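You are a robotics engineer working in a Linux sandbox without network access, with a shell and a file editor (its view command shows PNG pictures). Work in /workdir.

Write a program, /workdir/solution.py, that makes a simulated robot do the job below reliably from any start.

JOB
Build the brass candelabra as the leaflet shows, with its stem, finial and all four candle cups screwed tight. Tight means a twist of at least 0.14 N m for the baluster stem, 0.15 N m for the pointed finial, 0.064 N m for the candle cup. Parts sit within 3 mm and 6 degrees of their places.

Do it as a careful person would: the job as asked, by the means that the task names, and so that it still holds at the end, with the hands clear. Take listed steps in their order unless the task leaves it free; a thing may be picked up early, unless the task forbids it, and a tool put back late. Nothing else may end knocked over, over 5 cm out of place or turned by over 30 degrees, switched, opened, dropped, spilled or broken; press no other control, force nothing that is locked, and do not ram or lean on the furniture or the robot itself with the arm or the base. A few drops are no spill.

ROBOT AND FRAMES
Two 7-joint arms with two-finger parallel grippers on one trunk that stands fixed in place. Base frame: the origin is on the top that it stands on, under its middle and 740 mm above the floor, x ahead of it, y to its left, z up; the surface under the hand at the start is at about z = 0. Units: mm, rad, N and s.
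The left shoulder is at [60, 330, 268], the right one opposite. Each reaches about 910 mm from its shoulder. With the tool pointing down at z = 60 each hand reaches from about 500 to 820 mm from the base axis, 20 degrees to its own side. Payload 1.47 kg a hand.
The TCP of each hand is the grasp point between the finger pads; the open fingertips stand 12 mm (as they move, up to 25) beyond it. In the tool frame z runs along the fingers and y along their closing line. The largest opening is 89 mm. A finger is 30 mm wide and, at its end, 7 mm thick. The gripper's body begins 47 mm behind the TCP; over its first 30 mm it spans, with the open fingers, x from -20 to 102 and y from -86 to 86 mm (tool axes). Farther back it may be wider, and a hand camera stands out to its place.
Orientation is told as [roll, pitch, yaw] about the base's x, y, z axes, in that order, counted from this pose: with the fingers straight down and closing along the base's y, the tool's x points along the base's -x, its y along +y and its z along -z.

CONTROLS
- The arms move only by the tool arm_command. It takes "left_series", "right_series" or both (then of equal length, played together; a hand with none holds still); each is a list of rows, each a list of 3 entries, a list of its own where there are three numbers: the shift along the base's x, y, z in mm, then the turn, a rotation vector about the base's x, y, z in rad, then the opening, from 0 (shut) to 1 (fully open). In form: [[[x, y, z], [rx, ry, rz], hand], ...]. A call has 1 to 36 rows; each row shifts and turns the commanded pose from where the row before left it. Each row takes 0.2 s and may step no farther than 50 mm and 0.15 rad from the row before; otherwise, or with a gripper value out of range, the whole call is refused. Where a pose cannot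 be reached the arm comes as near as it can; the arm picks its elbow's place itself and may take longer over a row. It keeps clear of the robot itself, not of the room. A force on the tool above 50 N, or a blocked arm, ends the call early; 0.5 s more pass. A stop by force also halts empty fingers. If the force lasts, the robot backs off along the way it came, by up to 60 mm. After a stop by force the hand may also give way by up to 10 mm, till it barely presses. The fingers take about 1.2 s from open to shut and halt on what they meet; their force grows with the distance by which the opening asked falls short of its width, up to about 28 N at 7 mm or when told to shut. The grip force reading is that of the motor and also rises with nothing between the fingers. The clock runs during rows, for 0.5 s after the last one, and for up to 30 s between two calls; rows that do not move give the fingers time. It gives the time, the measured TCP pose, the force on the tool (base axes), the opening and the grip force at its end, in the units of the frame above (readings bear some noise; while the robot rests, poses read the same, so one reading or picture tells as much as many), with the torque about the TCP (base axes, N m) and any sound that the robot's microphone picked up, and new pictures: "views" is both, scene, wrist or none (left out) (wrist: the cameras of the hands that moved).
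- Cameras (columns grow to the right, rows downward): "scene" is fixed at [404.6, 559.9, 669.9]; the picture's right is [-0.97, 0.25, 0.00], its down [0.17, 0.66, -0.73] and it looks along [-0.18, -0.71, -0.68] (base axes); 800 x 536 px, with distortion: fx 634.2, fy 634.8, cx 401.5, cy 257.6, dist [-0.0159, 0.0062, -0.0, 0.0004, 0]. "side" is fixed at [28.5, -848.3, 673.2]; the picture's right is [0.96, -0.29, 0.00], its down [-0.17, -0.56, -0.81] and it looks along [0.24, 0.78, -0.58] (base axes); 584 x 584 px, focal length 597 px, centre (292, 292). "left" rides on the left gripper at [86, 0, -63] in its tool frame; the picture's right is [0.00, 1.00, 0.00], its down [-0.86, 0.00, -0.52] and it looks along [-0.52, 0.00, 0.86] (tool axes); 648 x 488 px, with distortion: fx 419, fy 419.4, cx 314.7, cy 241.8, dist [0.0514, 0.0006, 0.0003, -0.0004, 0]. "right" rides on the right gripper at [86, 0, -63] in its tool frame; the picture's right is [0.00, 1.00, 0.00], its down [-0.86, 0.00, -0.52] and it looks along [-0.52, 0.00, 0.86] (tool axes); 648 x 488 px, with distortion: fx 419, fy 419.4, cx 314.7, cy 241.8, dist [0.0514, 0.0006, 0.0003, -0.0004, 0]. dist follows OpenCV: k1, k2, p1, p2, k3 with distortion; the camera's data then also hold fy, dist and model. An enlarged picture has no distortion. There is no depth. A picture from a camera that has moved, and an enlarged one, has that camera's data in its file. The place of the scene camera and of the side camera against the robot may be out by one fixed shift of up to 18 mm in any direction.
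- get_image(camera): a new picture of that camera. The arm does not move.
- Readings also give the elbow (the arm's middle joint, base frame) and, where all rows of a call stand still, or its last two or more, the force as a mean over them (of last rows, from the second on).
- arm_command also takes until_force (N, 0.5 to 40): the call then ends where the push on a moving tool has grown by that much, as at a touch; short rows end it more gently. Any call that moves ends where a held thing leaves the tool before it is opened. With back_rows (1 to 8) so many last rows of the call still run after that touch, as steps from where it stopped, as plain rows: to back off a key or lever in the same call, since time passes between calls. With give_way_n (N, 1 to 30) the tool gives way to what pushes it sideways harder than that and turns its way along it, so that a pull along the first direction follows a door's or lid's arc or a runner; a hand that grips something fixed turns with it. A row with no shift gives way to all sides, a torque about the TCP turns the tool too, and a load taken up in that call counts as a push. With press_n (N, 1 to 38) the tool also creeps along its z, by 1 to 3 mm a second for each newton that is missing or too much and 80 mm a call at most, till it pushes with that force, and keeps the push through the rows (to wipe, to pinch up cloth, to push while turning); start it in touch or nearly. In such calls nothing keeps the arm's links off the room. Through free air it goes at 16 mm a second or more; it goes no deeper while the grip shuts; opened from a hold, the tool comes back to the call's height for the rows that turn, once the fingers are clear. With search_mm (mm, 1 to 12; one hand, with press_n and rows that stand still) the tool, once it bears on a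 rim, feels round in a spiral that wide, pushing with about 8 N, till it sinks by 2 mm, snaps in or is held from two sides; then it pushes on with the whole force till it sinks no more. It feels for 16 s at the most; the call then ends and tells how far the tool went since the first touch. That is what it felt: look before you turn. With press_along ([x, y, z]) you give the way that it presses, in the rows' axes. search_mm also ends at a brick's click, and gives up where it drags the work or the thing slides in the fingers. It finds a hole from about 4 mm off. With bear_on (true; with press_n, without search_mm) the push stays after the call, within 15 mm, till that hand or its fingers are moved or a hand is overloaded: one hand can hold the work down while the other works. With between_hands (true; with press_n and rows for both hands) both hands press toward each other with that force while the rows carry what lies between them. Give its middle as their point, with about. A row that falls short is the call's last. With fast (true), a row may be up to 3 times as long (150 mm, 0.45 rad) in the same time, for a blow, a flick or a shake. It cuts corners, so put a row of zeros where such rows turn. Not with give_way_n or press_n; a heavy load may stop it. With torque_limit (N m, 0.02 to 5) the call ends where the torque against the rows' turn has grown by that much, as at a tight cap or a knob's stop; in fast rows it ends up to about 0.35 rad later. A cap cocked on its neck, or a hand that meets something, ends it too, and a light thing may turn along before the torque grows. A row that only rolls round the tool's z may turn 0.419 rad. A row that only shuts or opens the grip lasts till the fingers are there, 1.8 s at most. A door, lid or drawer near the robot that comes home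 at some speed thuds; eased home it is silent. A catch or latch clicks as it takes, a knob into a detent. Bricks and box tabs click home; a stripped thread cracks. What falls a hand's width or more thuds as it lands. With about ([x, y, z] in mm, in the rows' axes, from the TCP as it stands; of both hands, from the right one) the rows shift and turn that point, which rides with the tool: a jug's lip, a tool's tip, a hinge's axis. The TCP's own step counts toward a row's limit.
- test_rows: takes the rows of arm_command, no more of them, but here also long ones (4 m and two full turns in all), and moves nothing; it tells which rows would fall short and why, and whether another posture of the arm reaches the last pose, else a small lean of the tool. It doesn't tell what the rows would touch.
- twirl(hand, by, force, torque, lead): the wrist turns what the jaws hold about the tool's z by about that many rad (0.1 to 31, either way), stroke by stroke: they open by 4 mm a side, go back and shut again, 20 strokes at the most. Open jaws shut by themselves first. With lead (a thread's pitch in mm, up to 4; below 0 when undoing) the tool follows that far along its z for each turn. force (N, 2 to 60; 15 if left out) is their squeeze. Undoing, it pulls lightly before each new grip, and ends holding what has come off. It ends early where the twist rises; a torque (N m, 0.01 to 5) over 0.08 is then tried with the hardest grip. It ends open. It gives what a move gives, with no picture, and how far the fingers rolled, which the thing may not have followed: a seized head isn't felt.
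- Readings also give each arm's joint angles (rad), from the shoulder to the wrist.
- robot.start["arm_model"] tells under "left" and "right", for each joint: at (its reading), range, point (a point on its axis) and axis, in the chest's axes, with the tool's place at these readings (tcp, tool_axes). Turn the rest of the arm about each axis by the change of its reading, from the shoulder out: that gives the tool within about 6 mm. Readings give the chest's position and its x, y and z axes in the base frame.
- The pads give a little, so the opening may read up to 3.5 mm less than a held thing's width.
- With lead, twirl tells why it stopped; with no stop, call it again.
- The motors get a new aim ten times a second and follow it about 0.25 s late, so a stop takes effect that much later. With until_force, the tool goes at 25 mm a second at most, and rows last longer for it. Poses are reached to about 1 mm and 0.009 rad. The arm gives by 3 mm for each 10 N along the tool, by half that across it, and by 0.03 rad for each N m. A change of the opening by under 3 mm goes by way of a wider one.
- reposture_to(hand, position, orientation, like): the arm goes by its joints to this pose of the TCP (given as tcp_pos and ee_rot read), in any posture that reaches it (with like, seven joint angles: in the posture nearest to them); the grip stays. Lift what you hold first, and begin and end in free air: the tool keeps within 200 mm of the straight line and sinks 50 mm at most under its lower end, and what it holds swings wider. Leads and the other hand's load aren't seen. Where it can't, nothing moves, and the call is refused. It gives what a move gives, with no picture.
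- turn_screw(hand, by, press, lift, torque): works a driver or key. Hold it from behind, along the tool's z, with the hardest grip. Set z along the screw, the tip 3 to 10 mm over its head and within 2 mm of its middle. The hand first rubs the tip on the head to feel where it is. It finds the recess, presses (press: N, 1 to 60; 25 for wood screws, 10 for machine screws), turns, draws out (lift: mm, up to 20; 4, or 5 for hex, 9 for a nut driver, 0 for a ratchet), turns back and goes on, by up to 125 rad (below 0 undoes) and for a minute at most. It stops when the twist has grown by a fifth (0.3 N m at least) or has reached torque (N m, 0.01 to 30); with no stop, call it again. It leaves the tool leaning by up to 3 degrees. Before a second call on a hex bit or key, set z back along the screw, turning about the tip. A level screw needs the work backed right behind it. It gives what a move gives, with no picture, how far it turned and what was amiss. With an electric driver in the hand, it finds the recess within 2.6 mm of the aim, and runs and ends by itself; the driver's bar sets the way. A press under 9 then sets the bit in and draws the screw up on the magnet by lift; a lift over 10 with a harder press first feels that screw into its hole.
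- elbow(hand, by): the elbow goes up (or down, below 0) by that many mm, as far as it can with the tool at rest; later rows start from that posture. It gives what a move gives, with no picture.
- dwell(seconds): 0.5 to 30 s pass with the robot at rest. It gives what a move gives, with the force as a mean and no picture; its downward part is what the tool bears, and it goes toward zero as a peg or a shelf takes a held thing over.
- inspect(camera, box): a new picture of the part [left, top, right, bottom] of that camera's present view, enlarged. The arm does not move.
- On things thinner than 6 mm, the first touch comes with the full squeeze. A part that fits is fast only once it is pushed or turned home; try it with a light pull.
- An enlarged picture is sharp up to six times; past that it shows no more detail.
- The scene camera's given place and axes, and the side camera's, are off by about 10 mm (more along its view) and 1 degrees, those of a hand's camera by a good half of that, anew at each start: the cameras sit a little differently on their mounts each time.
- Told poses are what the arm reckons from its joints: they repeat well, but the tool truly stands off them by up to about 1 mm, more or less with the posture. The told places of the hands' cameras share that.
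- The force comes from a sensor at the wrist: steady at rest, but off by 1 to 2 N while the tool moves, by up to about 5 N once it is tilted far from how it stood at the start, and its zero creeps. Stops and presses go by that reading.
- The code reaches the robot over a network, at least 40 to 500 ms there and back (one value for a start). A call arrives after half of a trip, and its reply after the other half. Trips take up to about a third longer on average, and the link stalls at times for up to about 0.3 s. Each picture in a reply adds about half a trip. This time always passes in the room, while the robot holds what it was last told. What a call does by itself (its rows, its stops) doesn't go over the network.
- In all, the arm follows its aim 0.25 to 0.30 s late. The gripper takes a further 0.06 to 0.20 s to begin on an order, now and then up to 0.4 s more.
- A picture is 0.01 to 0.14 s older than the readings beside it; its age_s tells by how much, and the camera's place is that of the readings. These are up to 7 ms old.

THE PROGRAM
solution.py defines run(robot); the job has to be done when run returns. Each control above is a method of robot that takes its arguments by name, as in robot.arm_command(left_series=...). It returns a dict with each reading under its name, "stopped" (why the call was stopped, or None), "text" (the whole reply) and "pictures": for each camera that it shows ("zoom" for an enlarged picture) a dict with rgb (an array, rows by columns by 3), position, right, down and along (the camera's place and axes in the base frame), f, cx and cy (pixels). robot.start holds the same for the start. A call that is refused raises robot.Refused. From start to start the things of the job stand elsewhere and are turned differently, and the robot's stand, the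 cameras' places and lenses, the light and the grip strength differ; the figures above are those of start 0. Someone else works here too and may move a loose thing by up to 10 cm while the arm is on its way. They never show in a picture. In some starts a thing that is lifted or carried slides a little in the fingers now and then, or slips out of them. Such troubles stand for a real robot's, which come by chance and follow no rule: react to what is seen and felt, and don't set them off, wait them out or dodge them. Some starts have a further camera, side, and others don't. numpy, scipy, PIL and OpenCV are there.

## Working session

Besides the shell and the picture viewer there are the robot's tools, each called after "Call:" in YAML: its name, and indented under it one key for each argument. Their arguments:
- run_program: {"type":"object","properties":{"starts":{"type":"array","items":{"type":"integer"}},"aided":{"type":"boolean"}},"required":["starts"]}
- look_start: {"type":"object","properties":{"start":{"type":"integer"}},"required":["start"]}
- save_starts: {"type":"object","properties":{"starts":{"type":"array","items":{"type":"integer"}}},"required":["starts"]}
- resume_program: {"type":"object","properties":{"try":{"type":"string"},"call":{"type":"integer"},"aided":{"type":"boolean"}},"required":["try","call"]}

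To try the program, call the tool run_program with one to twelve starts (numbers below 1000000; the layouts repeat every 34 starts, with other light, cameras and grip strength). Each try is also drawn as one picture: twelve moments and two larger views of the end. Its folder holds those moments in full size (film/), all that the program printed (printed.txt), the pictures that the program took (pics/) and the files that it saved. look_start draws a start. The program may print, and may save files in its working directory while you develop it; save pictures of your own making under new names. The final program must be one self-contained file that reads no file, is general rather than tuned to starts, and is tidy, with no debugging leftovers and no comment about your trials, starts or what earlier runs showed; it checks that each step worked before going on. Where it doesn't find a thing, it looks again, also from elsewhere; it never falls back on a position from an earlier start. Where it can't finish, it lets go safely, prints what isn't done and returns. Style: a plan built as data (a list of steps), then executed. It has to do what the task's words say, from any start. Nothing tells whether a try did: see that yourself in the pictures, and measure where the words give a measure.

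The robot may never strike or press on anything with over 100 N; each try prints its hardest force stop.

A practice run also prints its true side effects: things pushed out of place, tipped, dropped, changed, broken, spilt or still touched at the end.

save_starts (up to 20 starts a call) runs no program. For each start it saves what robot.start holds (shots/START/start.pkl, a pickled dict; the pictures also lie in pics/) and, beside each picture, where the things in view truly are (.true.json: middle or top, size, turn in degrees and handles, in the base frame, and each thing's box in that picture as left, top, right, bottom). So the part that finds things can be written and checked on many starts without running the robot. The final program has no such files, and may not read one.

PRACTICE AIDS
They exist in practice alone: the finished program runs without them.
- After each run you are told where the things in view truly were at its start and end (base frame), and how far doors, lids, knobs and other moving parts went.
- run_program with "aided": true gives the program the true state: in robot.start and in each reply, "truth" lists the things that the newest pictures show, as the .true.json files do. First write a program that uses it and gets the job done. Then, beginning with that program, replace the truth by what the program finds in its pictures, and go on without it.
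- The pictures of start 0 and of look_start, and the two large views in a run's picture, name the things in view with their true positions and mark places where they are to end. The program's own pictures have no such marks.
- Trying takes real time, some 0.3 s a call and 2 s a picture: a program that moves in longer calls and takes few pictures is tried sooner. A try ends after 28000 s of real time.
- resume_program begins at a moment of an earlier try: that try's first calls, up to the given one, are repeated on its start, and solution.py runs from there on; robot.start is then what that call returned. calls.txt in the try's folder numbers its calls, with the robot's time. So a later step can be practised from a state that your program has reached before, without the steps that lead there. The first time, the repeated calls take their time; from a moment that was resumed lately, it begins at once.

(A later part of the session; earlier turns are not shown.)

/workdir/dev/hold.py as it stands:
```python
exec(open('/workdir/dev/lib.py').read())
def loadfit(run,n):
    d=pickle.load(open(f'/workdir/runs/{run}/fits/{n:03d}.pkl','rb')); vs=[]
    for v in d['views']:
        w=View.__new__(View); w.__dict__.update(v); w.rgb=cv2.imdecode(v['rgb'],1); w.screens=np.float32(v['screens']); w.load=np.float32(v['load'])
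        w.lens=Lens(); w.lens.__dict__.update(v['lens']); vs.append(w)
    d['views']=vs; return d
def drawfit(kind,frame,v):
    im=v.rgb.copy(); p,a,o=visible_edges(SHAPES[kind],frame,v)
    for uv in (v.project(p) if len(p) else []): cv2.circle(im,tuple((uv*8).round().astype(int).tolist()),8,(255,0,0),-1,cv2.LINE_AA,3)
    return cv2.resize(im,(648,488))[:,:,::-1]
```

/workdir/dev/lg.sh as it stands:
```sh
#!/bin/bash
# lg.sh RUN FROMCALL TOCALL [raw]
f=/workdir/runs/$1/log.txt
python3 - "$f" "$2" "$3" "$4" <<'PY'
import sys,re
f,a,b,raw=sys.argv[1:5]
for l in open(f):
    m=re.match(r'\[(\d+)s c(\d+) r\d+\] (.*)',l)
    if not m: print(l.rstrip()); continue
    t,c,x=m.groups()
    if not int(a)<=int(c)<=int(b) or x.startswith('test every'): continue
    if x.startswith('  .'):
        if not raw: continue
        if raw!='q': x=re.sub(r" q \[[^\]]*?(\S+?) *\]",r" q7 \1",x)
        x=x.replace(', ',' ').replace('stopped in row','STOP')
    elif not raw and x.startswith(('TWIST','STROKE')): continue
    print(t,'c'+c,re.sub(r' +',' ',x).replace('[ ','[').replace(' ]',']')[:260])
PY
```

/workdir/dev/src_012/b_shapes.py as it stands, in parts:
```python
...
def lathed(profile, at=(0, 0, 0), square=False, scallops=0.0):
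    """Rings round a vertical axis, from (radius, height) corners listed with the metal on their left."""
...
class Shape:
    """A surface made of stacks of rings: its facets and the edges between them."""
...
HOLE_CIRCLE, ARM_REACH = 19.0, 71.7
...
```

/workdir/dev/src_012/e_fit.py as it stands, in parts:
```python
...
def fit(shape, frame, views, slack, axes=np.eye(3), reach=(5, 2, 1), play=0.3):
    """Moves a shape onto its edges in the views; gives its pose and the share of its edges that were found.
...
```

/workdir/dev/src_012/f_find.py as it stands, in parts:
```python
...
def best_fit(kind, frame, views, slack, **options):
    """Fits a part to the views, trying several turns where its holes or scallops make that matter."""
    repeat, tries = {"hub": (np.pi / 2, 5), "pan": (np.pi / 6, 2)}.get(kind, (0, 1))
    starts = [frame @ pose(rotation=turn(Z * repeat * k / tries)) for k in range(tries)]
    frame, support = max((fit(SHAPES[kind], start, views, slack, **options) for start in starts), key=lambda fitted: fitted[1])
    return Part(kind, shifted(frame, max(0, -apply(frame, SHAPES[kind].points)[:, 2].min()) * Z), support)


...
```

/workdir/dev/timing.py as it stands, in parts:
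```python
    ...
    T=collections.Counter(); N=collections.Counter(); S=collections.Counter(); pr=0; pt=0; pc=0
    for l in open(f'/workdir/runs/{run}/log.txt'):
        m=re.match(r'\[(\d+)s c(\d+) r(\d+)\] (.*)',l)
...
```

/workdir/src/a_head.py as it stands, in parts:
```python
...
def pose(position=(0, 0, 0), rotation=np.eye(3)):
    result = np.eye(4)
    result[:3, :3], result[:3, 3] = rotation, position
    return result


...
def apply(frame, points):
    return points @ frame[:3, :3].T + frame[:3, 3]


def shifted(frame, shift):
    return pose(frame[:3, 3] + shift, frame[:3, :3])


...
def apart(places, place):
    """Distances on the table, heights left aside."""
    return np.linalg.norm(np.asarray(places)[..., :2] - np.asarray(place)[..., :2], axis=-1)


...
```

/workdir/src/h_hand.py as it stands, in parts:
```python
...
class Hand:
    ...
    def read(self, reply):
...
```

```bash
cd /workdir && cat dev/lib.py | head; cat > dev/panhost.py <<'E'
exec(open('/workdir/dev/hold.py').read())
import re
STUD=Shape(lathed([(2.7,47),(2.7,57),(1.9,58),(0,58)]))
for run in ('140','144','145','146','157','159'):
    run='014_start'+run; L=open(f'/workdir/runs/{run}/log.txt').read(); L=L[L.index("STEP ('mount', 'cup', 1)"):].split('\n')
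    for i,l in enumerate(L):
        m=re.search(r'FIT (\d+) arm',l)
        if not m: continue
        nxt=[x for x in L[i+1:] if re.search(r'SEAT cup|SETBACK|FIT \d+ arm',x)]
        d=loadfit(run,int(m.group(1))); tip=apply(d['guess'],np.array([ARM_REACH,0,46.])); tip2=apply(d['seen'],np.array([ARM_REACH,0,46.]))
        vs=d['views']
        for v in vs: v.screens=v.screens[~((apart(v.screens,tip)<28)&(v.screens[:,2]<tip[2]+13))]
        p=best_fit('pan',pose(tip),vs,(4,4,1.5,1.5,1.5,10),reach=(8,4,2,1))
        s,ss=fit(STUD,shifted(p.frame,-46*Z),vs,(0.6,0.6,0.3,0.1,0.1,0.1),reach=(1.5,1))
        out=f"{run[-3:]} {m.group(1)} pan {p.frame[:3,3]-tip} sup {p.support:.2f} tilt {np.degrees(p.tilt):.1f} stud-pan {s[:2,3]-p.frame[:2,3]} {ss:.2f}"
        if 'SEAT' in nxt[0]:
            j=L.index(nxt[0]); fits=[re.search(r'at \[(.*?)\].*support (\S+)',x).groups() for x in L[j-3:j]]
            c=np.array(max(fits,key=lambda f:float(f[1]))[0].split(),float)
            st=[np.array(re.search(r'STROKE \S+ \[(.*?)\]',x).group(1).split(),float) for x in L[i:j] if 'STROKE' in x]
            h=np.mean(st[1:],0)[:2] if len(st)>1 else c[:2]
            out+=f" | cup-arm {c-tip2} cup-pan {c-p.frame[:3,3]} hand-arm {h-tip2[:2]} hand-pan {h-p.frame[:2,3]} sinks {sum('SINK' in x for x in L[i:j])}"
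        print(out)
E
python3 dev/panhost.py
```

```text
import glob,os,sys,pickle,time
for _f in sorted(glob.glob('/workdir/src/*.py')): exec(compile(open(_f).read(),_f,'exec'))
np.set_printoptions(precision=2,suppress=True,linewidth=170)
140 75 pan [0.53 0.87 0.16] sup 0.41 tilt 0.8 stud-pan [-0.33 -0.21] 0.12 | cup-arm [0.28 0.1  1.54] cup-pan [-0.18 -0.2   1.28] hand-arm [0.92 0.68] hand-pan [0.46 0.38] sinks 1
140 81 pan [ 0.86  0.28 -0.23] sup 0.44 tilt 0.9 stud-pan [-0.18  0.05] 0.14 | cup-arm [0.13 0.04 0.61] cup-pan [-0.33  0.79  1.06] hand-arm [0.04 0.18] hand-pan [-0.42  0.93] sinks 1
140 87 pan [-0.06 -1.22 -0.22] sup 0.37 tilt 1.3 stud-pan [-0.08  0.01] 0.08
140 92 pan [ 0.15 -0.73 -0.38] sup 0.38 tilt 1.1 stud-pan [-0.08  0.31] 0.13
140 97 pan [-0.78 -1.02 -0.29] sup 0.44 tilt 0.8 stud-pan [-0.    0.49] 0.13 | cup-arm [-0.25 -0.51  1.58] cup-pan [-0.46 -0.03  1.14] hand-arm [-0.85 -0.49] hand-pan [-1.06 -0.01] sinks 1
140 103 pan [ 1.64 -0.21 -0.8 ] sup 0.41 tilt 0.8 stud-pan [-0.36  0.4 ] 0.11 | cup-arm [-0.37 -0.28  0.46] cup-pan [-1.12 -0.22  1.26] hand-arm [ 0.28 -0.92] hand-pan [-0.47 -0.85] sinks 1
144 77 pan [-0.39 -1.08  0.01] sup 0.45 tilt 0.8 stud-pan [-0.21  0.41] 0.17 | cup-arm [-0.23 -0.2   1.73] cup-pan [-0.63  0.01  1.1 ] hand-arm [ 0.19 -0.6 ] hand-pan [-0.2  -0.39] sinks 1
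144 83 pan [ 0.87  0.36 -0.06] sup 0.39 tilt 1.0 stud-pan [-0.2   0.22] 0.11 | cup-arm [-0.15  0.09  1.53] cup-pan [-0.8   0.24  1.4 ] hand-arm [ 1.06 -0.45] hand-pan [ 0.41 -0.3 ] sinks 1
144 89 pan [ 1.62  0.3  -0.41] sup 0.45 tilt 0.8 stud-pan [-0.32 -0.45] 0.15 | cup-arm [-1.58  0.41  1.05] cup-pan [-1.92  0.22  1.19] hand-arm [-0.19  0.86] hand-pan [-0.53  0.67] sinks 1
144 95 pan [ 1.51 -1.39 -0.44] sup 0.47 tilt 0.6 stud-pan [0.11 0.1 ] 0.14 | cup-arm [-0.59 -1.48  0.99] cup-pan [-0.72 -1.43  1.05] hand-arm [-0.89  0.64] hand-pan [-1.01  0.7 ] sinks 1
145 80 pan [-0.09  1.1  -0.6 ] sup 0.43 tilt 1.0 stud-pan [-0.09 -0.11] 0.16 | cup-arm [0.33 0.32 1.43] cup-pan [ 0.59 -0.57  1.21] hand-arm [ 0.86 -0.37] hand-pan [ 1.12 -1.27] sinks 1
145 86 pan [ 0.75  1.39 -0.43] sup 0.40 tilt 0.6 stud-pan [-0.38 -0.09] 0.14 | cup-arm [ 0.19 -0.09  1.79] cup-pan [-0.7   0.11  1.67] hand-arm [0.   0.56] hand-pan [-0.89  0.76] sinks 3
145 92 pan [-0.88 -0.18 -0.47] sup 0.45 tilt 0.4 stud-pan [0.1  0.27] 0.13 | cup-arm [-0.72  0.41  1.66] cup-pan [-0.59  1.06  1.65] hand-arm [-0.97  0.35] hand-pan [-0.84  1.01] sinks 1
145 98 pan [ 2.12 -1.42  0.94] sup 0.42 tilt 1.1 stud-pan [-0.46  0.18] 0.15
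145 103 pan [ 0.36 -1.98 -0.17] sup 0.39 tilt 1.2 stud-pan [-0.14  0.25] 0.12 | cup-arm [-0.25  0.76  0.45] cup-pan [-0.3   1.52  0.98] hand-arm [ 1.36 -0.31] hand-pan [1.31 0.45] sinks 2
146 90 pan [ 1.51  0.66 -0.63] sup 0.42 tilt 0.9 stud-pan [ 0.12 -0.14] 0.15 | cup-arm [-0.04 -0.    0.48] cup-pan [-0.12 -0.73  1.28] hand-arm [-0.18 -0.46] hand-pan [-0.26 -1.18] sinks 2
146 96 pan [ 0.38  0.31 -0.23] sup 0.39 tilt 1.0 stud-pan [ 0.17 -0.06] 0.13
146 101 pan [ 0.45 -0.34 -0.31] sup 0.40 tilt 1.0 stud-pan [ 0.1  -0.06] 0.15 | cup-arm [-0.26  0.35  1.25] cup-pan [-0.55  0.82  1.24] hand-arm [-0.16  0.3 ] hand-pan [-0.45  0.76] sinks 2
146 107 pan [ 0.58  0.41 -0.31] sup 0.37 tilt 0.9 stud-pan [-0.   -0.22] 0.12 | cup-arm [-0.64  0.34  0.64] cup-pan [-0.11  0.42  1.29] hand-arm [0.13 0.72] hand-pan [0.65 0.8 ] sinks 1
146 113 pan [ 0.57 -1.01 -0.38] sup 0.41 tilt 1.0 stud-pan [-0.49 -0.12] 0.12
146 120 pan [ 1.05 -1.42 -0.39] sup 0.36 tilt 0.7 stud-pan [-0.2   0.03] 0.10 | cup-arm [-0.23  0.38  0.3 ] cup-pan [-0.58 -0.23  1.06] hand-arm [ 0.53 -0.34] hand-pan [ 0.18 -0.95] sinks 1
157 92 pan [-0.32 -0.92 -0.91] sup 0.35 tilt 0.8 stud-pan [0.18 0.08] 0.11 | cup-arm [-0.73  0.88  1.49] cup-pan [-0.92  0.99  1.65] hand-arm [-0.09 -0.1 ] hand-pan [-0.28  0.01] sinks 1
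157 98 pan [ 1.47 -1.17 -0.49] sup 0.39 tilt 1.2 stud-pan [0.14 0.03] 0.05
157 103 pan [ 0.66 -3.27 -0.1 ] sup 0.31 tilt 1.0 stud-pan [0.13 0.03] 0.08
157 108 pan [-0.01 -2.   -0.75] sup 0.39 tilt 0.7 stud-pan [-0.07  0.13] 0.08 | cup-arm [0.7  0.59 1.65] cup-pan [-0.    1.42  1.9 ] hand-arm [ 0.75 -0.39] hand-pan [0.05 0.44] sinks 2
157 114 pan [ 0.95 -0.09  0.06] sup 0.39 tilt 1.1 stud-pan [-0.26 -0.05] 0.06 | cup-arm [-0.16  0.54  1.34] cup-pan [-0.56 -0.1   1.5 ] hand-arm [ 0.82 -0.18] hand-pan [ 0.42 -0.83] sinks 1
157 120 pan [ 0.22 -0.46 -0.63] sup 0.43 tilt 0.7 stud-pan [-0.41  0.18] 0.16 | cup-arm [-0.16  0.21  0.9 ] cup-pan [-1.05  0.96  1.36] hand-arm [-0.12 -0.06] hand-pan [-1.01  0.69] sinks 2
159 79 pan [-0.17 -0.71 -0.55] sup 0.41 tilt 0.6 stud-pan [0.31 0.35] 0.11 | cup-arm [-0.22  0.27  0.53] cup-pan [-0.07  1.12  1.24] hand-arm [0.14 0.34] hand-pan [0.29 1.19] sinks 1
159 85 pan [ 0.51 -0.94 -0.83] sup 0.41 tilt 1.0 stud-pan [-0.31  0.18] 0.28 | cup-arm [-0.08  0.07  1.5 ] cup-pan [-0.14 -0.01  1.45] hand-arm [ 0.58 -0.93] hand-pan [ 0.52 -1.01] sinks 1
159 92 pan [ 1.27 -1.41 -1.11] sup 0.42 tilt 1.1 stud-pan [-0.21  0.15] 0.12
159 97 pan [ 0.8  -1.28 -1.37] sup 0.38 tilt 1.2 stud-pan [-0.62  0.04] 0.13
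159 102 pan [ 0.87 -1.04 -0.99] sup 0.44 tilt 1.0 stud-pan [-0.1   0.08] 0.12 | cup-arm [-0.5   0.76 -0.23] cup-pan [-0.96  0.71  0.96] hand-arm [0.76 0.49] hand-pan [0.3  0.44] sinks 1
159 108 pan [-0.05 -0.07  0.51] sup 0.38 tilt 1.1 stud-pan [ 0.67 -0.01] 0.18 | cup-arm [-0.84  0.92  0.89] cup-pan [-0.8   0.9   1.61] hand-arm [-0.53  0.59] hand-pan [-0.48  0.57] sinks 2
```

```bash
cd /workdir && dev/lg.sh 014_start146 395 640 | grep -v "test \|refused" | cut -c1-200 | awk '/SINK/{n++; if(n%6!=1) next} {print}'
```

```text
644 c408 FIT 20 finial at [427.99 412.69 156.13] moved [-0.27 0.49 -0.26] [0.16 0.15 0.55] support 0.24
644 c408 FIT 21 finial at [428.03 412.66 156.32] moved [-0.22 0.47 -5.97] [0.13 0.17 0.74] support 0.24
644 c408 FIT 22 finial at [428.09 412.63 156.57] moved [-0.18 0.45 -11.62] [0.12 0.13 0.98] support 0.25
644 c408 SEAT finial [-0.26 0.52 0.18] 0.2 0.25
644 c408 STEP ('mount', 'arm', 1)
646 c409 PICK arm [285. 477. 35.] tilt 0 pinch 1 cost 8.2 fetch l[269. 482. 56.] lean 0 c1.3 bring l[393. 431. 189.] lean 0 c0.0
667 c423 FIT 23 arm at [249.2 488.97 6.61] moved [0.33 0.06 0.38] [0.2 -0.34 -0.11] support 0.43
677 c428 BRING l[392. 431. 189.] lean 0 c0.0
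690 c439 HOLD 24 arm at [411.33 420.58 210.24] moved [-0.66 -0.01 2.33] [-0.18 3.07 -0.46] support 0.37
694 c444 FIT 25 hub at [428.34 412.41 138.28] moved [0.25 -0.21 -0.11] [0. -0. 87.56] support 0.35
700 c448 SINK 13.8 [0.5 -0.1 0.9] [0.64 -0.13]
713 c456 SINK 13.0 [-0.4 0.2 1.6] [0.22 0.03]
729 c466 SINK 12.5 [-0.6 0.3 1.3] [-0.7 0.17]
742 c474 SINK 12.3 [-1. 0.5 1.4] [-0.12 0.48]
755 c483 HOLD 26 arm at [415.83 418.2 214.41] moved [2.23 0.18 -2.31] [0.27 2.01 0.51] support 0.36
758 c488 FIT 27 hub at [428.73 412.34 138.48] moved [0.39 -0.08 0.2] [-0. 0. 90.18] support 0.36
765 c492 SINK 15.6 [-0.3 0.5 -0.2] [0.12 -0.13]
781 c502 SINK 10.7 [1.6 -0.4 -1.] [0.19 -0.43]
795 c510 SINK 10.7 [0.3 -0.3 0.8] [0.28 0.87]
812 c522 SINK 16.2 [-0.8 -0.4 1.8] [0.07 -0.43]
830 c534 SINK 11.8 [0.1 0. 0.7] [0.42 -0.42]
843 c542 SINK 10.9 [0.5 0.3 0.6] [0.3 0.43]
859 c552 SINK 16.3 [0. 0.1 0.2] [-0.64 0.25]
873 c563 HOLD 28 arm at [413.88 421.01 213.83] moved [0.75 0.04 -1.13] [0.78 2.5 -0.2] support 0.35
873 c563 SETBACK mount ('arm', 1) the arm does not go on
873 c563 BRING l[295. 212. 47.] lean 8 c3.3
884 c574 HOLD 29 arm at [312.7 200.91 56.84] moved [0.61 0.13 -2.] [0.12 -0.69 -0.04] support 0.33
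896 c579 PICK arm [280. 220. 29.] tilt 0 pinch 0 cost 2.2 fetch l[292. 213. 44.] lean 0 c1.0 bring l[466. 391. 183.] lean 0 c1.1
908 c593 FIT 30 arm at [310.78 202.26 0.16] moved [-1.51 0.76 -0.11] [0.26 0.37 -0.05] support 0.44
919 c598 BRING l[407. 375. 183.] lean 0 c1.0
928 c606 SETBACK mount ('arm', 1) the arm has slipped out of the fingers
```

```bash
cd /workdir && dev/lg.sh 014_start157 470 760 | grep -v "test " | cut -c1-200 | awk '/SINK/{n++; if(n%6!=1) next} {print}'
```

```text
888 c476 BRING r[305. -61. 183.] lean 0 c1.2
889 c478 refused it found no way there; nothing moved
889 c479 refused it found no way there; nothing moved
907 c488 HOLD 44 arm at [295.19 -38.08 212.41] moved [1.04 -0.21 -1.32] [-0.19 0.54 -0.17] support 0.52
912 c493 FIT 45 hub at [287.41 -20.64 138.37] moved [-0.86 0.7 -0.18] [0. 0. 0.08] support 0.43
920 c497 SINK 15.0 [-0.3 -0.5 1.6] [0.51 0.39]
935 c505 SINK 11.4 [-0.1 -0.3 -0.3] [0.39 0.15]
955 c515 SINK 8.9 [0.5 -0.2 1.4] [0.07 -0.11]
971 c523 SINK 8.3 [0.2 -0.3 1.6] [0.55 0.41]
987 c532 HOLD 46 arm at [292.43 -34.53 218.58] moved [-1.55 -0.05 1.86] [0.19 13.34 -0.71] support 0.55
996 c537 FIT 47 hub at [287.15 -20.42 138.35] moved [-0.26 0.22 -0.02] [0. 0.01 0.04] support 0.43
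996 c537 SETBACK mount ('arm', 4) the arm cannot be fitted as it is held
996 c537 BRING r[523. 271. 42.] lean 13 c6.5
1004 c542 HOLD 48 arm at [506.61 260.02 56.56] moved [0.82 -0.07 -0.3] [-0.01 0.1 0.29] support 0.44
1015 c547 PICK arm [541. 280. 29.] tilt 0 pinch 0 cost 2.3 fetch l[529. 273. 44.] lean 0 c0.0 bring l[304. -60. 183.] lean 0 c2.3
1031 c556 FIT 49 arm at [506.47 259.66 0.34] moved [-1.29 -2.29 -0.] [0.21 0.11 -0.61] support 0.44
1043 c561 BRING l[304. -60. 183.] lean 0 c2.3
1054 c566 HOLD 50 arm at [294.14 -39.49 209.73] moved [0.37 -0.09 -0.13] [0.4 -2.13 -0.86] support 0.44
1060 c571 FIT 51 hub at [288.13 -21.47 138.71] moved [0.98 -1.06 0.35] [-0. 0. 83.55] support 0.37
1067 c575 SINK 17.4 [0.1 -0.1 1.] [0.31 -0.44]
1087 c587 SINK 17.3 [0.2 0.2 1.2] [0.77 -0.63]
1104 c598 HOLD 52 arm at [293.25 -39.25 212.02] moved [0.87 0.02 -1.05] [0.26 -1.17 -0.82] support 0.39
1108 c603 FIT 53 hub at [288.28 -21.43 138.58] moved [0.14 0.04 -0.13] [-0. 0. 6.51] support 0.37
1117 c607 SINK 11.2 [1.3 -2.2 -1.6] [0.55 -1.45]
1135 c617 SINK 16.1 [-0.2 0. 1.4] [0.33 -0.85]
1155 c627 SINK 9.1 [0.1 -0.3 1.3] [0.6 -0.74]
1171 c635 SINK 9.0 [0.1 -0.6 1.7] [0.39 -0.63]
1192 c645 SINK 9.5 [0.2 -0.3 1.2] [0.38 -1.04]
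1208 c653 SINK 8.9 [0.2 -0.5 1.6] [0.34 -0.75]
1228 c663 SINK 8.9 [0. 0. 1.5] [0.13 -0.18]
1244 c671 SINK 8.7 [-0.5 0.1 1.6] [-0.11 -0.18]
1265 c681 SINK 7.7 [0.5 -0.8 1.3] [0.06 -0.43]
1281 c689 SINK 7.8 [-0.9 -0.6 1.8] [-0.46 -1.02]
1286 c692 HOLD 54 arm at [293.43 -31.67 221.37] moved [1.39 0.17 -0.76] [-0.47 13.29 -0.22] support 0.48
1286 c692 SETBACK mount ('arm', 4) the arm does not go on
1286 c692 BRING l[515. 400. 40.] lean 13 c2.5
1300 c697 HOLD 55 arm at [540.14 399.63 56.71] moved [1.78 0.04 0.47] [0.18 2.38 -0.42] support 0.41
1313 c704 PICK arm [500. 400. 29.] tilt 0 pinch 0 cost 2.3 fetch l[514. 400. 44.] lean 0 c0.0 bring l[305. -61. 183.] lean 0 c2.3
1321 c712 FIT 56 arm at [533.99 399.78 0.04] moved [-3.83 0.27 -0.02] [0.05 0.66 -0.76] support 0.41
1335 c717 BRING l[305. -61. 183.] lean 0 c2.2
1343 c722 HOLD 57 arm at [295.49 -37.33 211.69] moved [0.99 -0.11 0.88] [-0.46 1.83 -0.16] support 0.51
1348 c727 FIT 58 hub at [288.21 -21.41 138.66] moved [-0.06 0.03 0.09] [-0. 0. -0.09] support 0.42
1369 c737 SINK 15.5 [-1.6 -0.5 0.7] [-0.23 0.1]
1388 c747 SINK 15.9 [-0.1 0.1 0.1] [0.15 -0.26]
1400 c755 FIT 59 arm at [294.91 -38.62 139.49] moved [-0.38 -0.33 -1.11] [1.09 1.01 -0.17] support 0.43
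1400 c755 FIT 60 arm at [294.89 -38.54 139.68] moved [-0.39 -0.26 -9.45] [1.13 1.03 -0.16] support 0.43
1400 c755 FIT 61 arm at [296.17 -39.92 156.01] moved [0.19 -0.83 -0.24] [-0.86 0.45 -0.85] support 0.12
1400 c755 SEAT arm [-0.8 0.34 0.02] 1.5 0.43
1400 c755 STEP ('mount', 'pan', 1)
1402 c756 PICK pan [293. -188. 20.] tilt 0 pinch 0 cost 1.7 fetch l[293. -188. 40.] lean 0 c0.0 bring l[324. -105. 208.] lean 0 c0.0
```

```bash
cd /workdir && python3 - <<'E'
import re,glob
for f in sorted(glob.glob('runs/01[234]*/log.txt')):
    L=open(f).read().split('\n'); out=[];cur=None;inarm=False
    for l in L:
        if 'STEP' in l: inarm="'arm'" in l
        if not inarm: continue
        m=re.search(r'PICK arm.*pinch (\d)',l)
        if m: p=m.group(1); cur=[]; out.append((p,cur))
        m=re.search(r'SINK (\S+)',l)
        if m and cur is not None: cur.append(float(m.group(1)))
    print(f[5:18],[(p,len(c),c[:4]) if len(c)>1 else (p,1) for p,c in out if c])
E
dev/lg.sh 014_start157 488 520 r | cut -c1-150
```

```text
012_start103/ [('0', 1), ('0', 4, [15.2, 13.9, 2.2, 1.7]), ('0', 2, [15.9, 0.6]), ('0', 1)]
012_start106/ [('0', 2, [14.1, 0.2]), ('0', 1)]
012_start110/ [('0', 2, [15.9, 1.7]), ('3', 25, [10.5, 8.5, 7.9, 6.9]), ('0', 6, [16.0, 15.1, 17.7, 17.6])]
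012_start112/ [('0', 1), ('0', 2, [15.8, 0.3])]
012_start119/ [('0', 1), ('0', 1), ('0', 1), ('0', 18, [15.3, 15.0, 16.5, 16.0]), ('0', 1)]
012_start123/ [('0', 3, [15.8, 15.0, 0.5]), ('0', 3, [14.8, 14.8, 0.1]), ('0', 8, [3.7, 3.6, 3.4, 3.2])]
013_start0/lo []
013_start1/lo []
014_start140/ [('0', 1), ('0', 2, [14.6, -0.2]), ('1', 1), ('0', 1)]
014_start144/ [('0', 1), ('0', 1), ('0', 1), ('0', 2, [16.1, 0.2])]
014_start145/ [('0', 2, [15.7, 1.4]), ('0', 1), ('0', 2, [13.4, -1.2]), ('0', 1)]
014_start146/ [('1', 66, [13.8, 13.5, 13.0, 12.8]), ('0', 1), ('0', 1), ('0', 6, [15.4, 15.2, 16.4, 16.2]), ('0', 1)]
014_start157/ [('0', 2, [16.5, 1.2]), ('0', 1), ('0', 1), ('0', 24, [15.0, 14.6, 13.9, 12.2]), ('0', 68, [17.4, 17.4, 17.4, 17.4]), ('0', 12, [7.7, 7.3, 6.6, 5.8])]
014_start159/ [('0', 2, [17.2, 0.8]), ('0', 8, [15.6, 15.7, 18.0, 15.6]), ('0', 1), ('1', 2, [14.3, -0.4])]
907 c488 HOLD 44 arm at [295.19 -38.08 212.41] moved [1.04 -0.21 -1.32] [-0.19 0.54 -0.17] support 0.52
910 c490  . r [305.5 -60.9 253.9] [-0. -0. -2.71] F [-0.1 0.2 -0.6] T [-0.02 -0.03 -0.04] g 8.8 q7 0.32 right joints allow a turn about the tool's z o
912 c492  . r [305.5 -61.1 254.1] [-0. 0. -1.17] F [-0.5 0.0 -1.0] T [0.02 -0.06 -0.05] g 8.8 q7 -1.15 right joints allow a turn about the tool's z of
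912 c493 FIT 45 hub at [287.41 -20.64 138.37] moved [-0.86 0.7 -0.18] [0. 0. 0.08] support 0.43
914 c494  . r [304.7 -59.8 215.2] [0.01 -0. -1.16] F [-0.3 0.3 -0.6] T [-0.04 -0.03 -0.04] g 8.8 q7 -1.15 right joints allow a turn about the tool's z
916 c495  . r [303.4 -60.5 201.7] [0. -0. -1.17] F [-0.3 0.0 -0.4] T [0.02 -0.03 -0.04] g 8.8 q7 -1.14 right joints allow a turn about the tool's z of
918 c496  . r [304.6 -60.3 202.3] [-0.01 0. -1.17] F [-0.3 0.6 -0.9] T [-0.07 -0.03 -0.04] g 8.8 q7 -1.15 right joints allow a turn about the tool's z
920 c497  . r [304.8 -59.7 197.6] [-0.01 0. -1.17] F [-0.6 0.1 0.7] T [0.01 -0.07 -0.03] g 8.8 q7 -1.15 right joints allow a turn about the tool's z o
920 c497 SINK 15.0 [-0.3 -0.5 1.6] [0.51 0.39]
922 c498  . r [305.2 -59.4 197.2] [-0.01 0. -1.17] F [-0.1 -0.2 0.1] T [-0.01 0.01 -0.04] g 8.8 q7 -1.15 right joints allow a turn about the tool's z 
922 c498 SINK 14.6 [0.2 -0.8 1.] [0.91 0.69]
924 c499  . r [305.0 -60.0 196.5] [-0. 0.01 -1.17] F [-0.2 0.1 -0.8] T [-0.01 -0.02 -0.04] g 8.8 q7 -1.15 right joints allow a turn about the tool's z
924 c499 SINK 13.9 [0.1 -0.5 0.1] [0.71 0.09]
926 c500  . r [305.0 -59.9 194.8] [-0. 0. -1.17] F [-0.3 0.3 -0.8] T [-0.02 -0.02 -0.04] g 8.8 q7 -1.15 right joints allow a turn about the tool's z o
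926 c500 SINK 12.2 [0. -0.3 0.1] [0.71 0.19]
927 c501  . r [305.0 -59.9 202.7] [-0. -0. -1.17] F [-0.3 -0.1 -0.9] T [0.04 -0.02 -0.04] g 8.8 q7 -1.15 right joints allow a turn about the tool's z 
929 c502  . r [305.9 -60.1 201.8] [-0. -0. -1.16] F [-0.3 0.3 -1.0] T [-0.03 -0.03 -0.04] g 8.8 q7 -1.16 right joints allow a turn about the tool's z 
932 c503  . r [306.0 -59.5 194.5] [-0. -0. -1.16] F [-0.1 -0.1 0.4] T [0.01 -0.02 -0.04] g 8.8 q7 -1.16 right joints allow a turn about the tool's z o
932 c503 SINK 11.9 [0.2 -0.4 1.4] [0.59 0.15]
933 c504  . r [306.2 -59.3 194.4] [-0. -0. -1.16] F [-0.5 0.0 0.8] T [-0.03 -0.01 -0.03] g 8.8 q7 -1.16 right joints allow a turn about the tool's z o
933 c504 SINK 11.8 [-0.2 -0.3 1.8] [0.79 0.35]
935 c505  . r [305.8 -59.5 194.0] [-0. 0. -1.16] F [-0.4 0.0 -1.3] T [0.01 -0.05 -0.04] g 8.8 q7 -1.16 right joints allow a turn about the tool's z of
935 c505 SINK 11.4 [-0.1 -0.3 -0.3] [0.39 0.15]
937 c506  . r [305.9 -59.8 192.9] [-0. 0. -1.16] F [-0.4 0.4 -1.0] T [-0.04 -0.04 -0.04] g 8.8 q7 -1.16 right joints allow a turn about the tool's z o
937 c506 SINK 10.3 [-0.1 0.1 0.] [0.49 -0.15]
939 c507  . r [304.2 -59.0 202.2] [0. 0. -1.17] F [-0.3 0.2 -0.8] T [-0.01 -0.02 -0.04] g 8.8 q7 -1.15 right joints allow a turn about the tool's z of
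940 c508  . r [304.1 -59.0 201.8] [0.01 -0.01 -1.17] F [-0.5 0.2 -0.8] T [-0.02 -0.06 -0.04] g 8.8 q7 -1.14 right joints allow a turn about the tool's
943 c509  . r [303.9 -59.0 192.5] [0.01 -0.01 -1.17] F [-0.3 -0.5 0.6] T [-0.02 -0.03 -0.04] g 8.8 q7 -1.14 right joints allow a turn about the tool's
943 c509 SINK 9.9 [0.2 -0.7 1.4] [-0.32 -0.1]
945 c510  . r [304.2 -58.8 192.5] [0.01 -0.01 -1.17] F [-0.5 -0.6 0.7] T [-0.01 -0.02 -0.03] g 8.8 q7 -1.14 right joints allow a turn about the tool's
945 c510 SINK 9.9 [0. -0.8 1.5] [-0.02 0.1]
947 c511  . r [304.3 -59.0 192.0] [0.01 -0.01 -1.17] F [-0.1 0.3 -0.6] T [-0.03 -0.01 -0.04] g 8.8 q7 -1.14 right joints allow a turn about the tool's
947 c511 SINK 9.4 [0.4 0.1 0.2] [0.08 -0.1]
949 c512  . r [304.4 -59.1 191.7] [0.01 -0. -1.17] F [-0.5 -0.4 0.7] T [0.02 -0.03 -0.03] g 8.8 q7 -1.14 right joints allow a turn about the tool's z 
949 c512 SINK 9.1 [0. -0.6 1.5] [0.18 -0.2]
951 c513  . r [302.9 -59.2 202.4] [0. 0. -1.17] F [-0.5 0.4 -0.4] T [-0.04 -0.05 -0.03] g 8.8 q7 -1.15 right joints allow a turn about the tool's z of
952 c514  . r [302.9 -60.2 201.9] [0. 0. -1.17] F [-0.4 0.3 -0.7] T [-0.03 -0.04 -0.04] g 8.8 q7 -1.15 right joints allow a turn about the tool's z of
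955 c515  . r [303.2 -59.9 191.5] [0. 0. -1.17] F [0.1 0.1 0.7] T [0.04 -0.09 -0.06] g 8.8 q7 -1.15 right joints allow a turn about the tool's z of: [
955 c515 SINK 8.9 [0.5 -0.2 1.4] [0.07 -0.11]
957 c516  . r [303.5 -60.3 191.2] [0. 0.01 -1.17] F [-0.4 0.2 0.6] T [-0.01 -0.06 -0.05] g 8.8 q7 -1.15 right joints allow a turn about the tool's z o
957 c516 SINK 8.6 [0. -0.1 1.3] [0.37 -0.51]
959 c517  . r [303.6 -60.2 191.3] [-0. -0. -1.17] F [-0.4 -0.1 0.8] T [0.0 -0.06 -0.03] g 8.8 q7 -1.15 right joints allow a turn about the tool's z of
959 c517 SINK 8.7 [0. -0.4 1.5] [0.47 -0.41]
961 c518  . r [303.6 -60.3 191.1] [0. 0.01 -1.17] F [-0.5 -0.6 1.0] T [0.05 -0.06 -0.04] g 8.8 q7 -1.16 right joints allow a turn about the tool's z o
961 c518 SINK 8.5 [-0.1 -0.9 1.7] [0.47 -0.51]
963 c519  . r [303.1 -61.5 202.2] [-0. -0. -1.17] F [-0.6 0.2 -0.5] T [-0.02 -0.08 -0.04] g 8.8 q7 -1.15 right joints allow a turn about the tool's z 
964 c520  . r [303.1 -61.4 202.1] [-0. -0. -1.17] F [-0.4 0.1 -0.8] T [0.0 -0.06 -0.04] g 8.8 q7 -1.15 right joints allow a turn about the tool's z of
```

```bash
cd /workdir && python3 - <<'E'
import cv2,numpy as np
ims=[cv2.imread(f) for f in ('runs/014_start157/fits/044_hold_arm.jpg','runs/014_start157/fits/046_hold_arm.jpg','runs/014_start157/fits/045_fit_hub.jpg','runs/014_start157/fits/059_fit_arm.jpg')]
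cv2.imwrite('view/a.png',np.vstack([np.hstack(ims[:2]),ims[2],ims[3]]))
E
```

```text
(no output)
```

View /workdir/view/a.png

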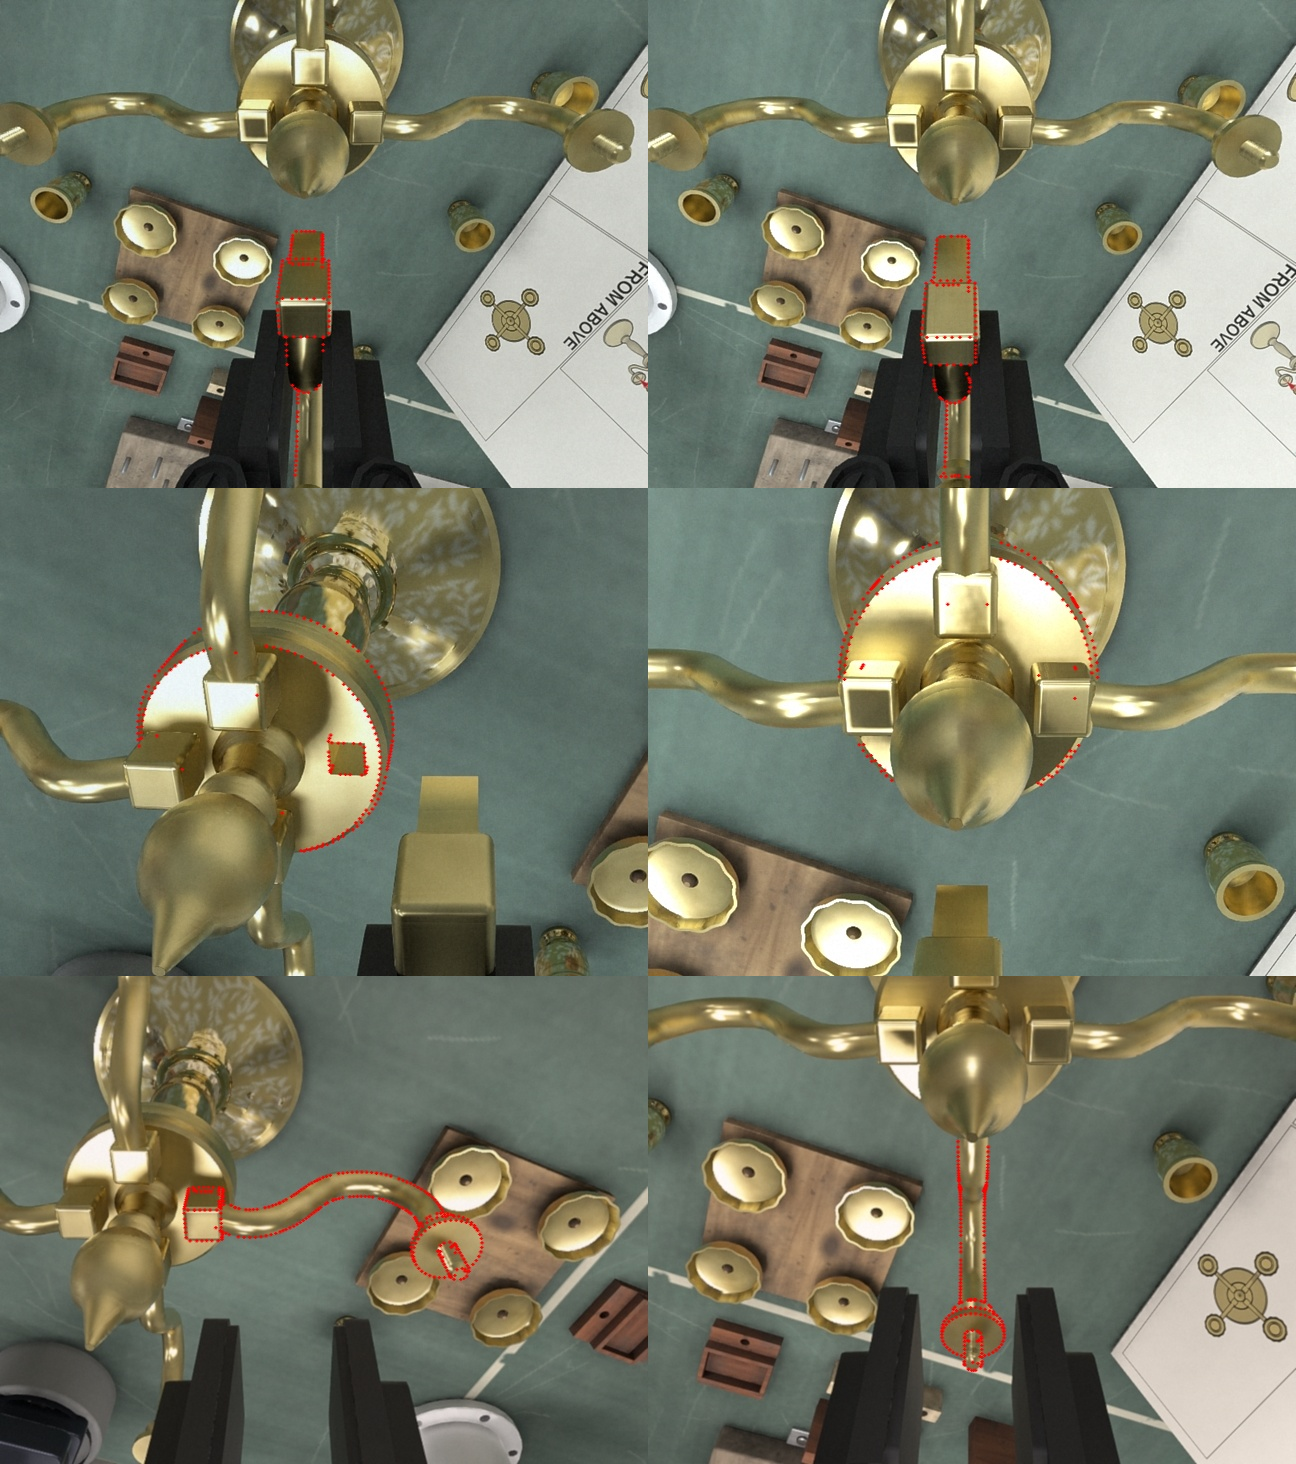

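```bash
cd /workdir && ls dev; grep -l "resume\|stock0" dev/*.py | head -20; cat dev/plantest.py | head -80; grep -n "STEP ('mount', 'arm', 1)" runs/014*/log.txt | cut -c1-100; grep -h "pinch 2" runs/01*/log.txt | grep "PICK arm" | cut -c1-150
```

```text
__pycache__
armba.py
arms.pkl
ba.py
build.py
cal16.pkl
calfit.py
data.py
dry2.py
ex.py
ex2.py
findtest.py
guard_exp.py
guardfit.py
hold.py
hooks.py
kin0.py
lg.sh
lib.py
lint.py
lmap.py
map.py
mont.py
near.py
panhost.py
pk.py
plantest.py
rect.py
sh.sh
shapeba.py
solution_012.py
solution_014.py
src_012
st.py
stats.py
sub.py
timing.py
truth.py
tumble.py
dev/dry2.py
exec(open('/workdir/dev/data.py').read())
exec(open('/workdir/dev/hooks.py').read())
trace=lambda *a:None
note=lambda *a:print('  ',*a,flush=True)
THR=float(os.environ.get("THR",3.5))
class R: start=pickle.load(open('/workdir/shots/0/start.pkl','rb'))
class Dry(Builder):
    def pick(s,t):
        note('PICK',describe(t)) if t.cost>THR or (THR<4 and (t.bring.end[2,3]<100 or t.bring.end[2,3]>290)) else 0
        h=t.fetch.hand; g=s.other(h); g.held=None; g.presents=False
        h.held,h.hold,h.pinch=t.part,inverse(t.grasp.tool),t.grasp.pinch; h.gap=np.array(h.pinch.width); h.tool=t.fetch.end; h.joints=h.chain.posture(h.tool); return True
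    def enter(s,r): return True
    def check_grasp(s,h): pass
    def lower_and_release(s,h,f): h.held.frame=f; h.held=None
    def mount(s,kind,count):
        part,goal=s.the(kind),s.seat_goal(kind); h=s.take(part,goal); part.frame=s.carry(h,goal).goal; part.mounted=True; h.held=None
def _go(s,*f,**k):
    s.tool=f[-1]
    if s.held: s.held.frame=s.tool@s.hold
Hand.go=_go; Hand.can_move=lambda *a:True
_note=note; note=lambda *a: _note(*a) if a[0]!='BRING' else 0
def dry(P,g):
    b=Dry(R); b.parts=P; b.ground=g; b.stale=False
    for step in PLAN[1:-1]:
        try: getattr(b,step[0])(*step[1:])
        except Setback as e: print('   SETBACK',step,e); break
if __name__=='__main__':
  for d in RUNS[int(sys.argv[1])::2]:
    P=pickle.load(open(f'/workdir/runs/{d}/parts.pkl','rb')); g=pickle.load(open(f'/workdir/runs/{d}/ground.pkl','rb')); print(d); t0=time.time()
    g.elbow_room=g.STEP*ndimage.distance_transform_edt(~(np.pad(np.zeros_like(g.heights[:-1,1:-1]>0),((0,1),(1,1)),constant_values=True)|ndimage.binary_opening(g.heights>130,iterations=2)))
    dry(P,g); print('  ',round(time.time()-t0),'s',flush=True)
runs/014_start140/log.txt:326:[548s c303 r823] STEP ('mount', 'arm', 1)
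runs/014_start144/log.txt:560:[856s c493 r1185] STEP ('mount', 'arm', 1)
runs/014_start145/log.txt:499:[887s c525 r1215] STEP ('mount', 'arm', 1)
runs/014_start146/log.txt:446:[644s c408 r951] STEP ('mount', 'arm', 1)
runs/014_start157/log.txt:340:[589s c308 r880] STEP ('mount', 'arm', 1)
runs/014_start159/log.txt:380:[600s c348 r912] STEP ('mount', 'arm', 1)
[750s c425 r1083] PICK arm [285. 476.  35.] tilt 1 pinch 2 cost 11.4 fetch l[263. 484.  50.] lean 15 c0.6 bring l[428. 444. 183.] lean 15 c1.1
[879s c512 r1279] PICK arm [285. 476.  35.] tilt 1 pinch 2 cost 11.5 fetch l[263. 484.  50.] lean 15 c0.9 bring l[428. 445. 183.] lean 15 c1.4
[1379s c916 r1926] PICK arm [126. 439.  29.] tilt 0 pinch 2 cost 10.8 fetch l[ 91. 460.  40.] lean 45 c1.6 bring l[405. -20.  40.] lean 45 c5.6
```

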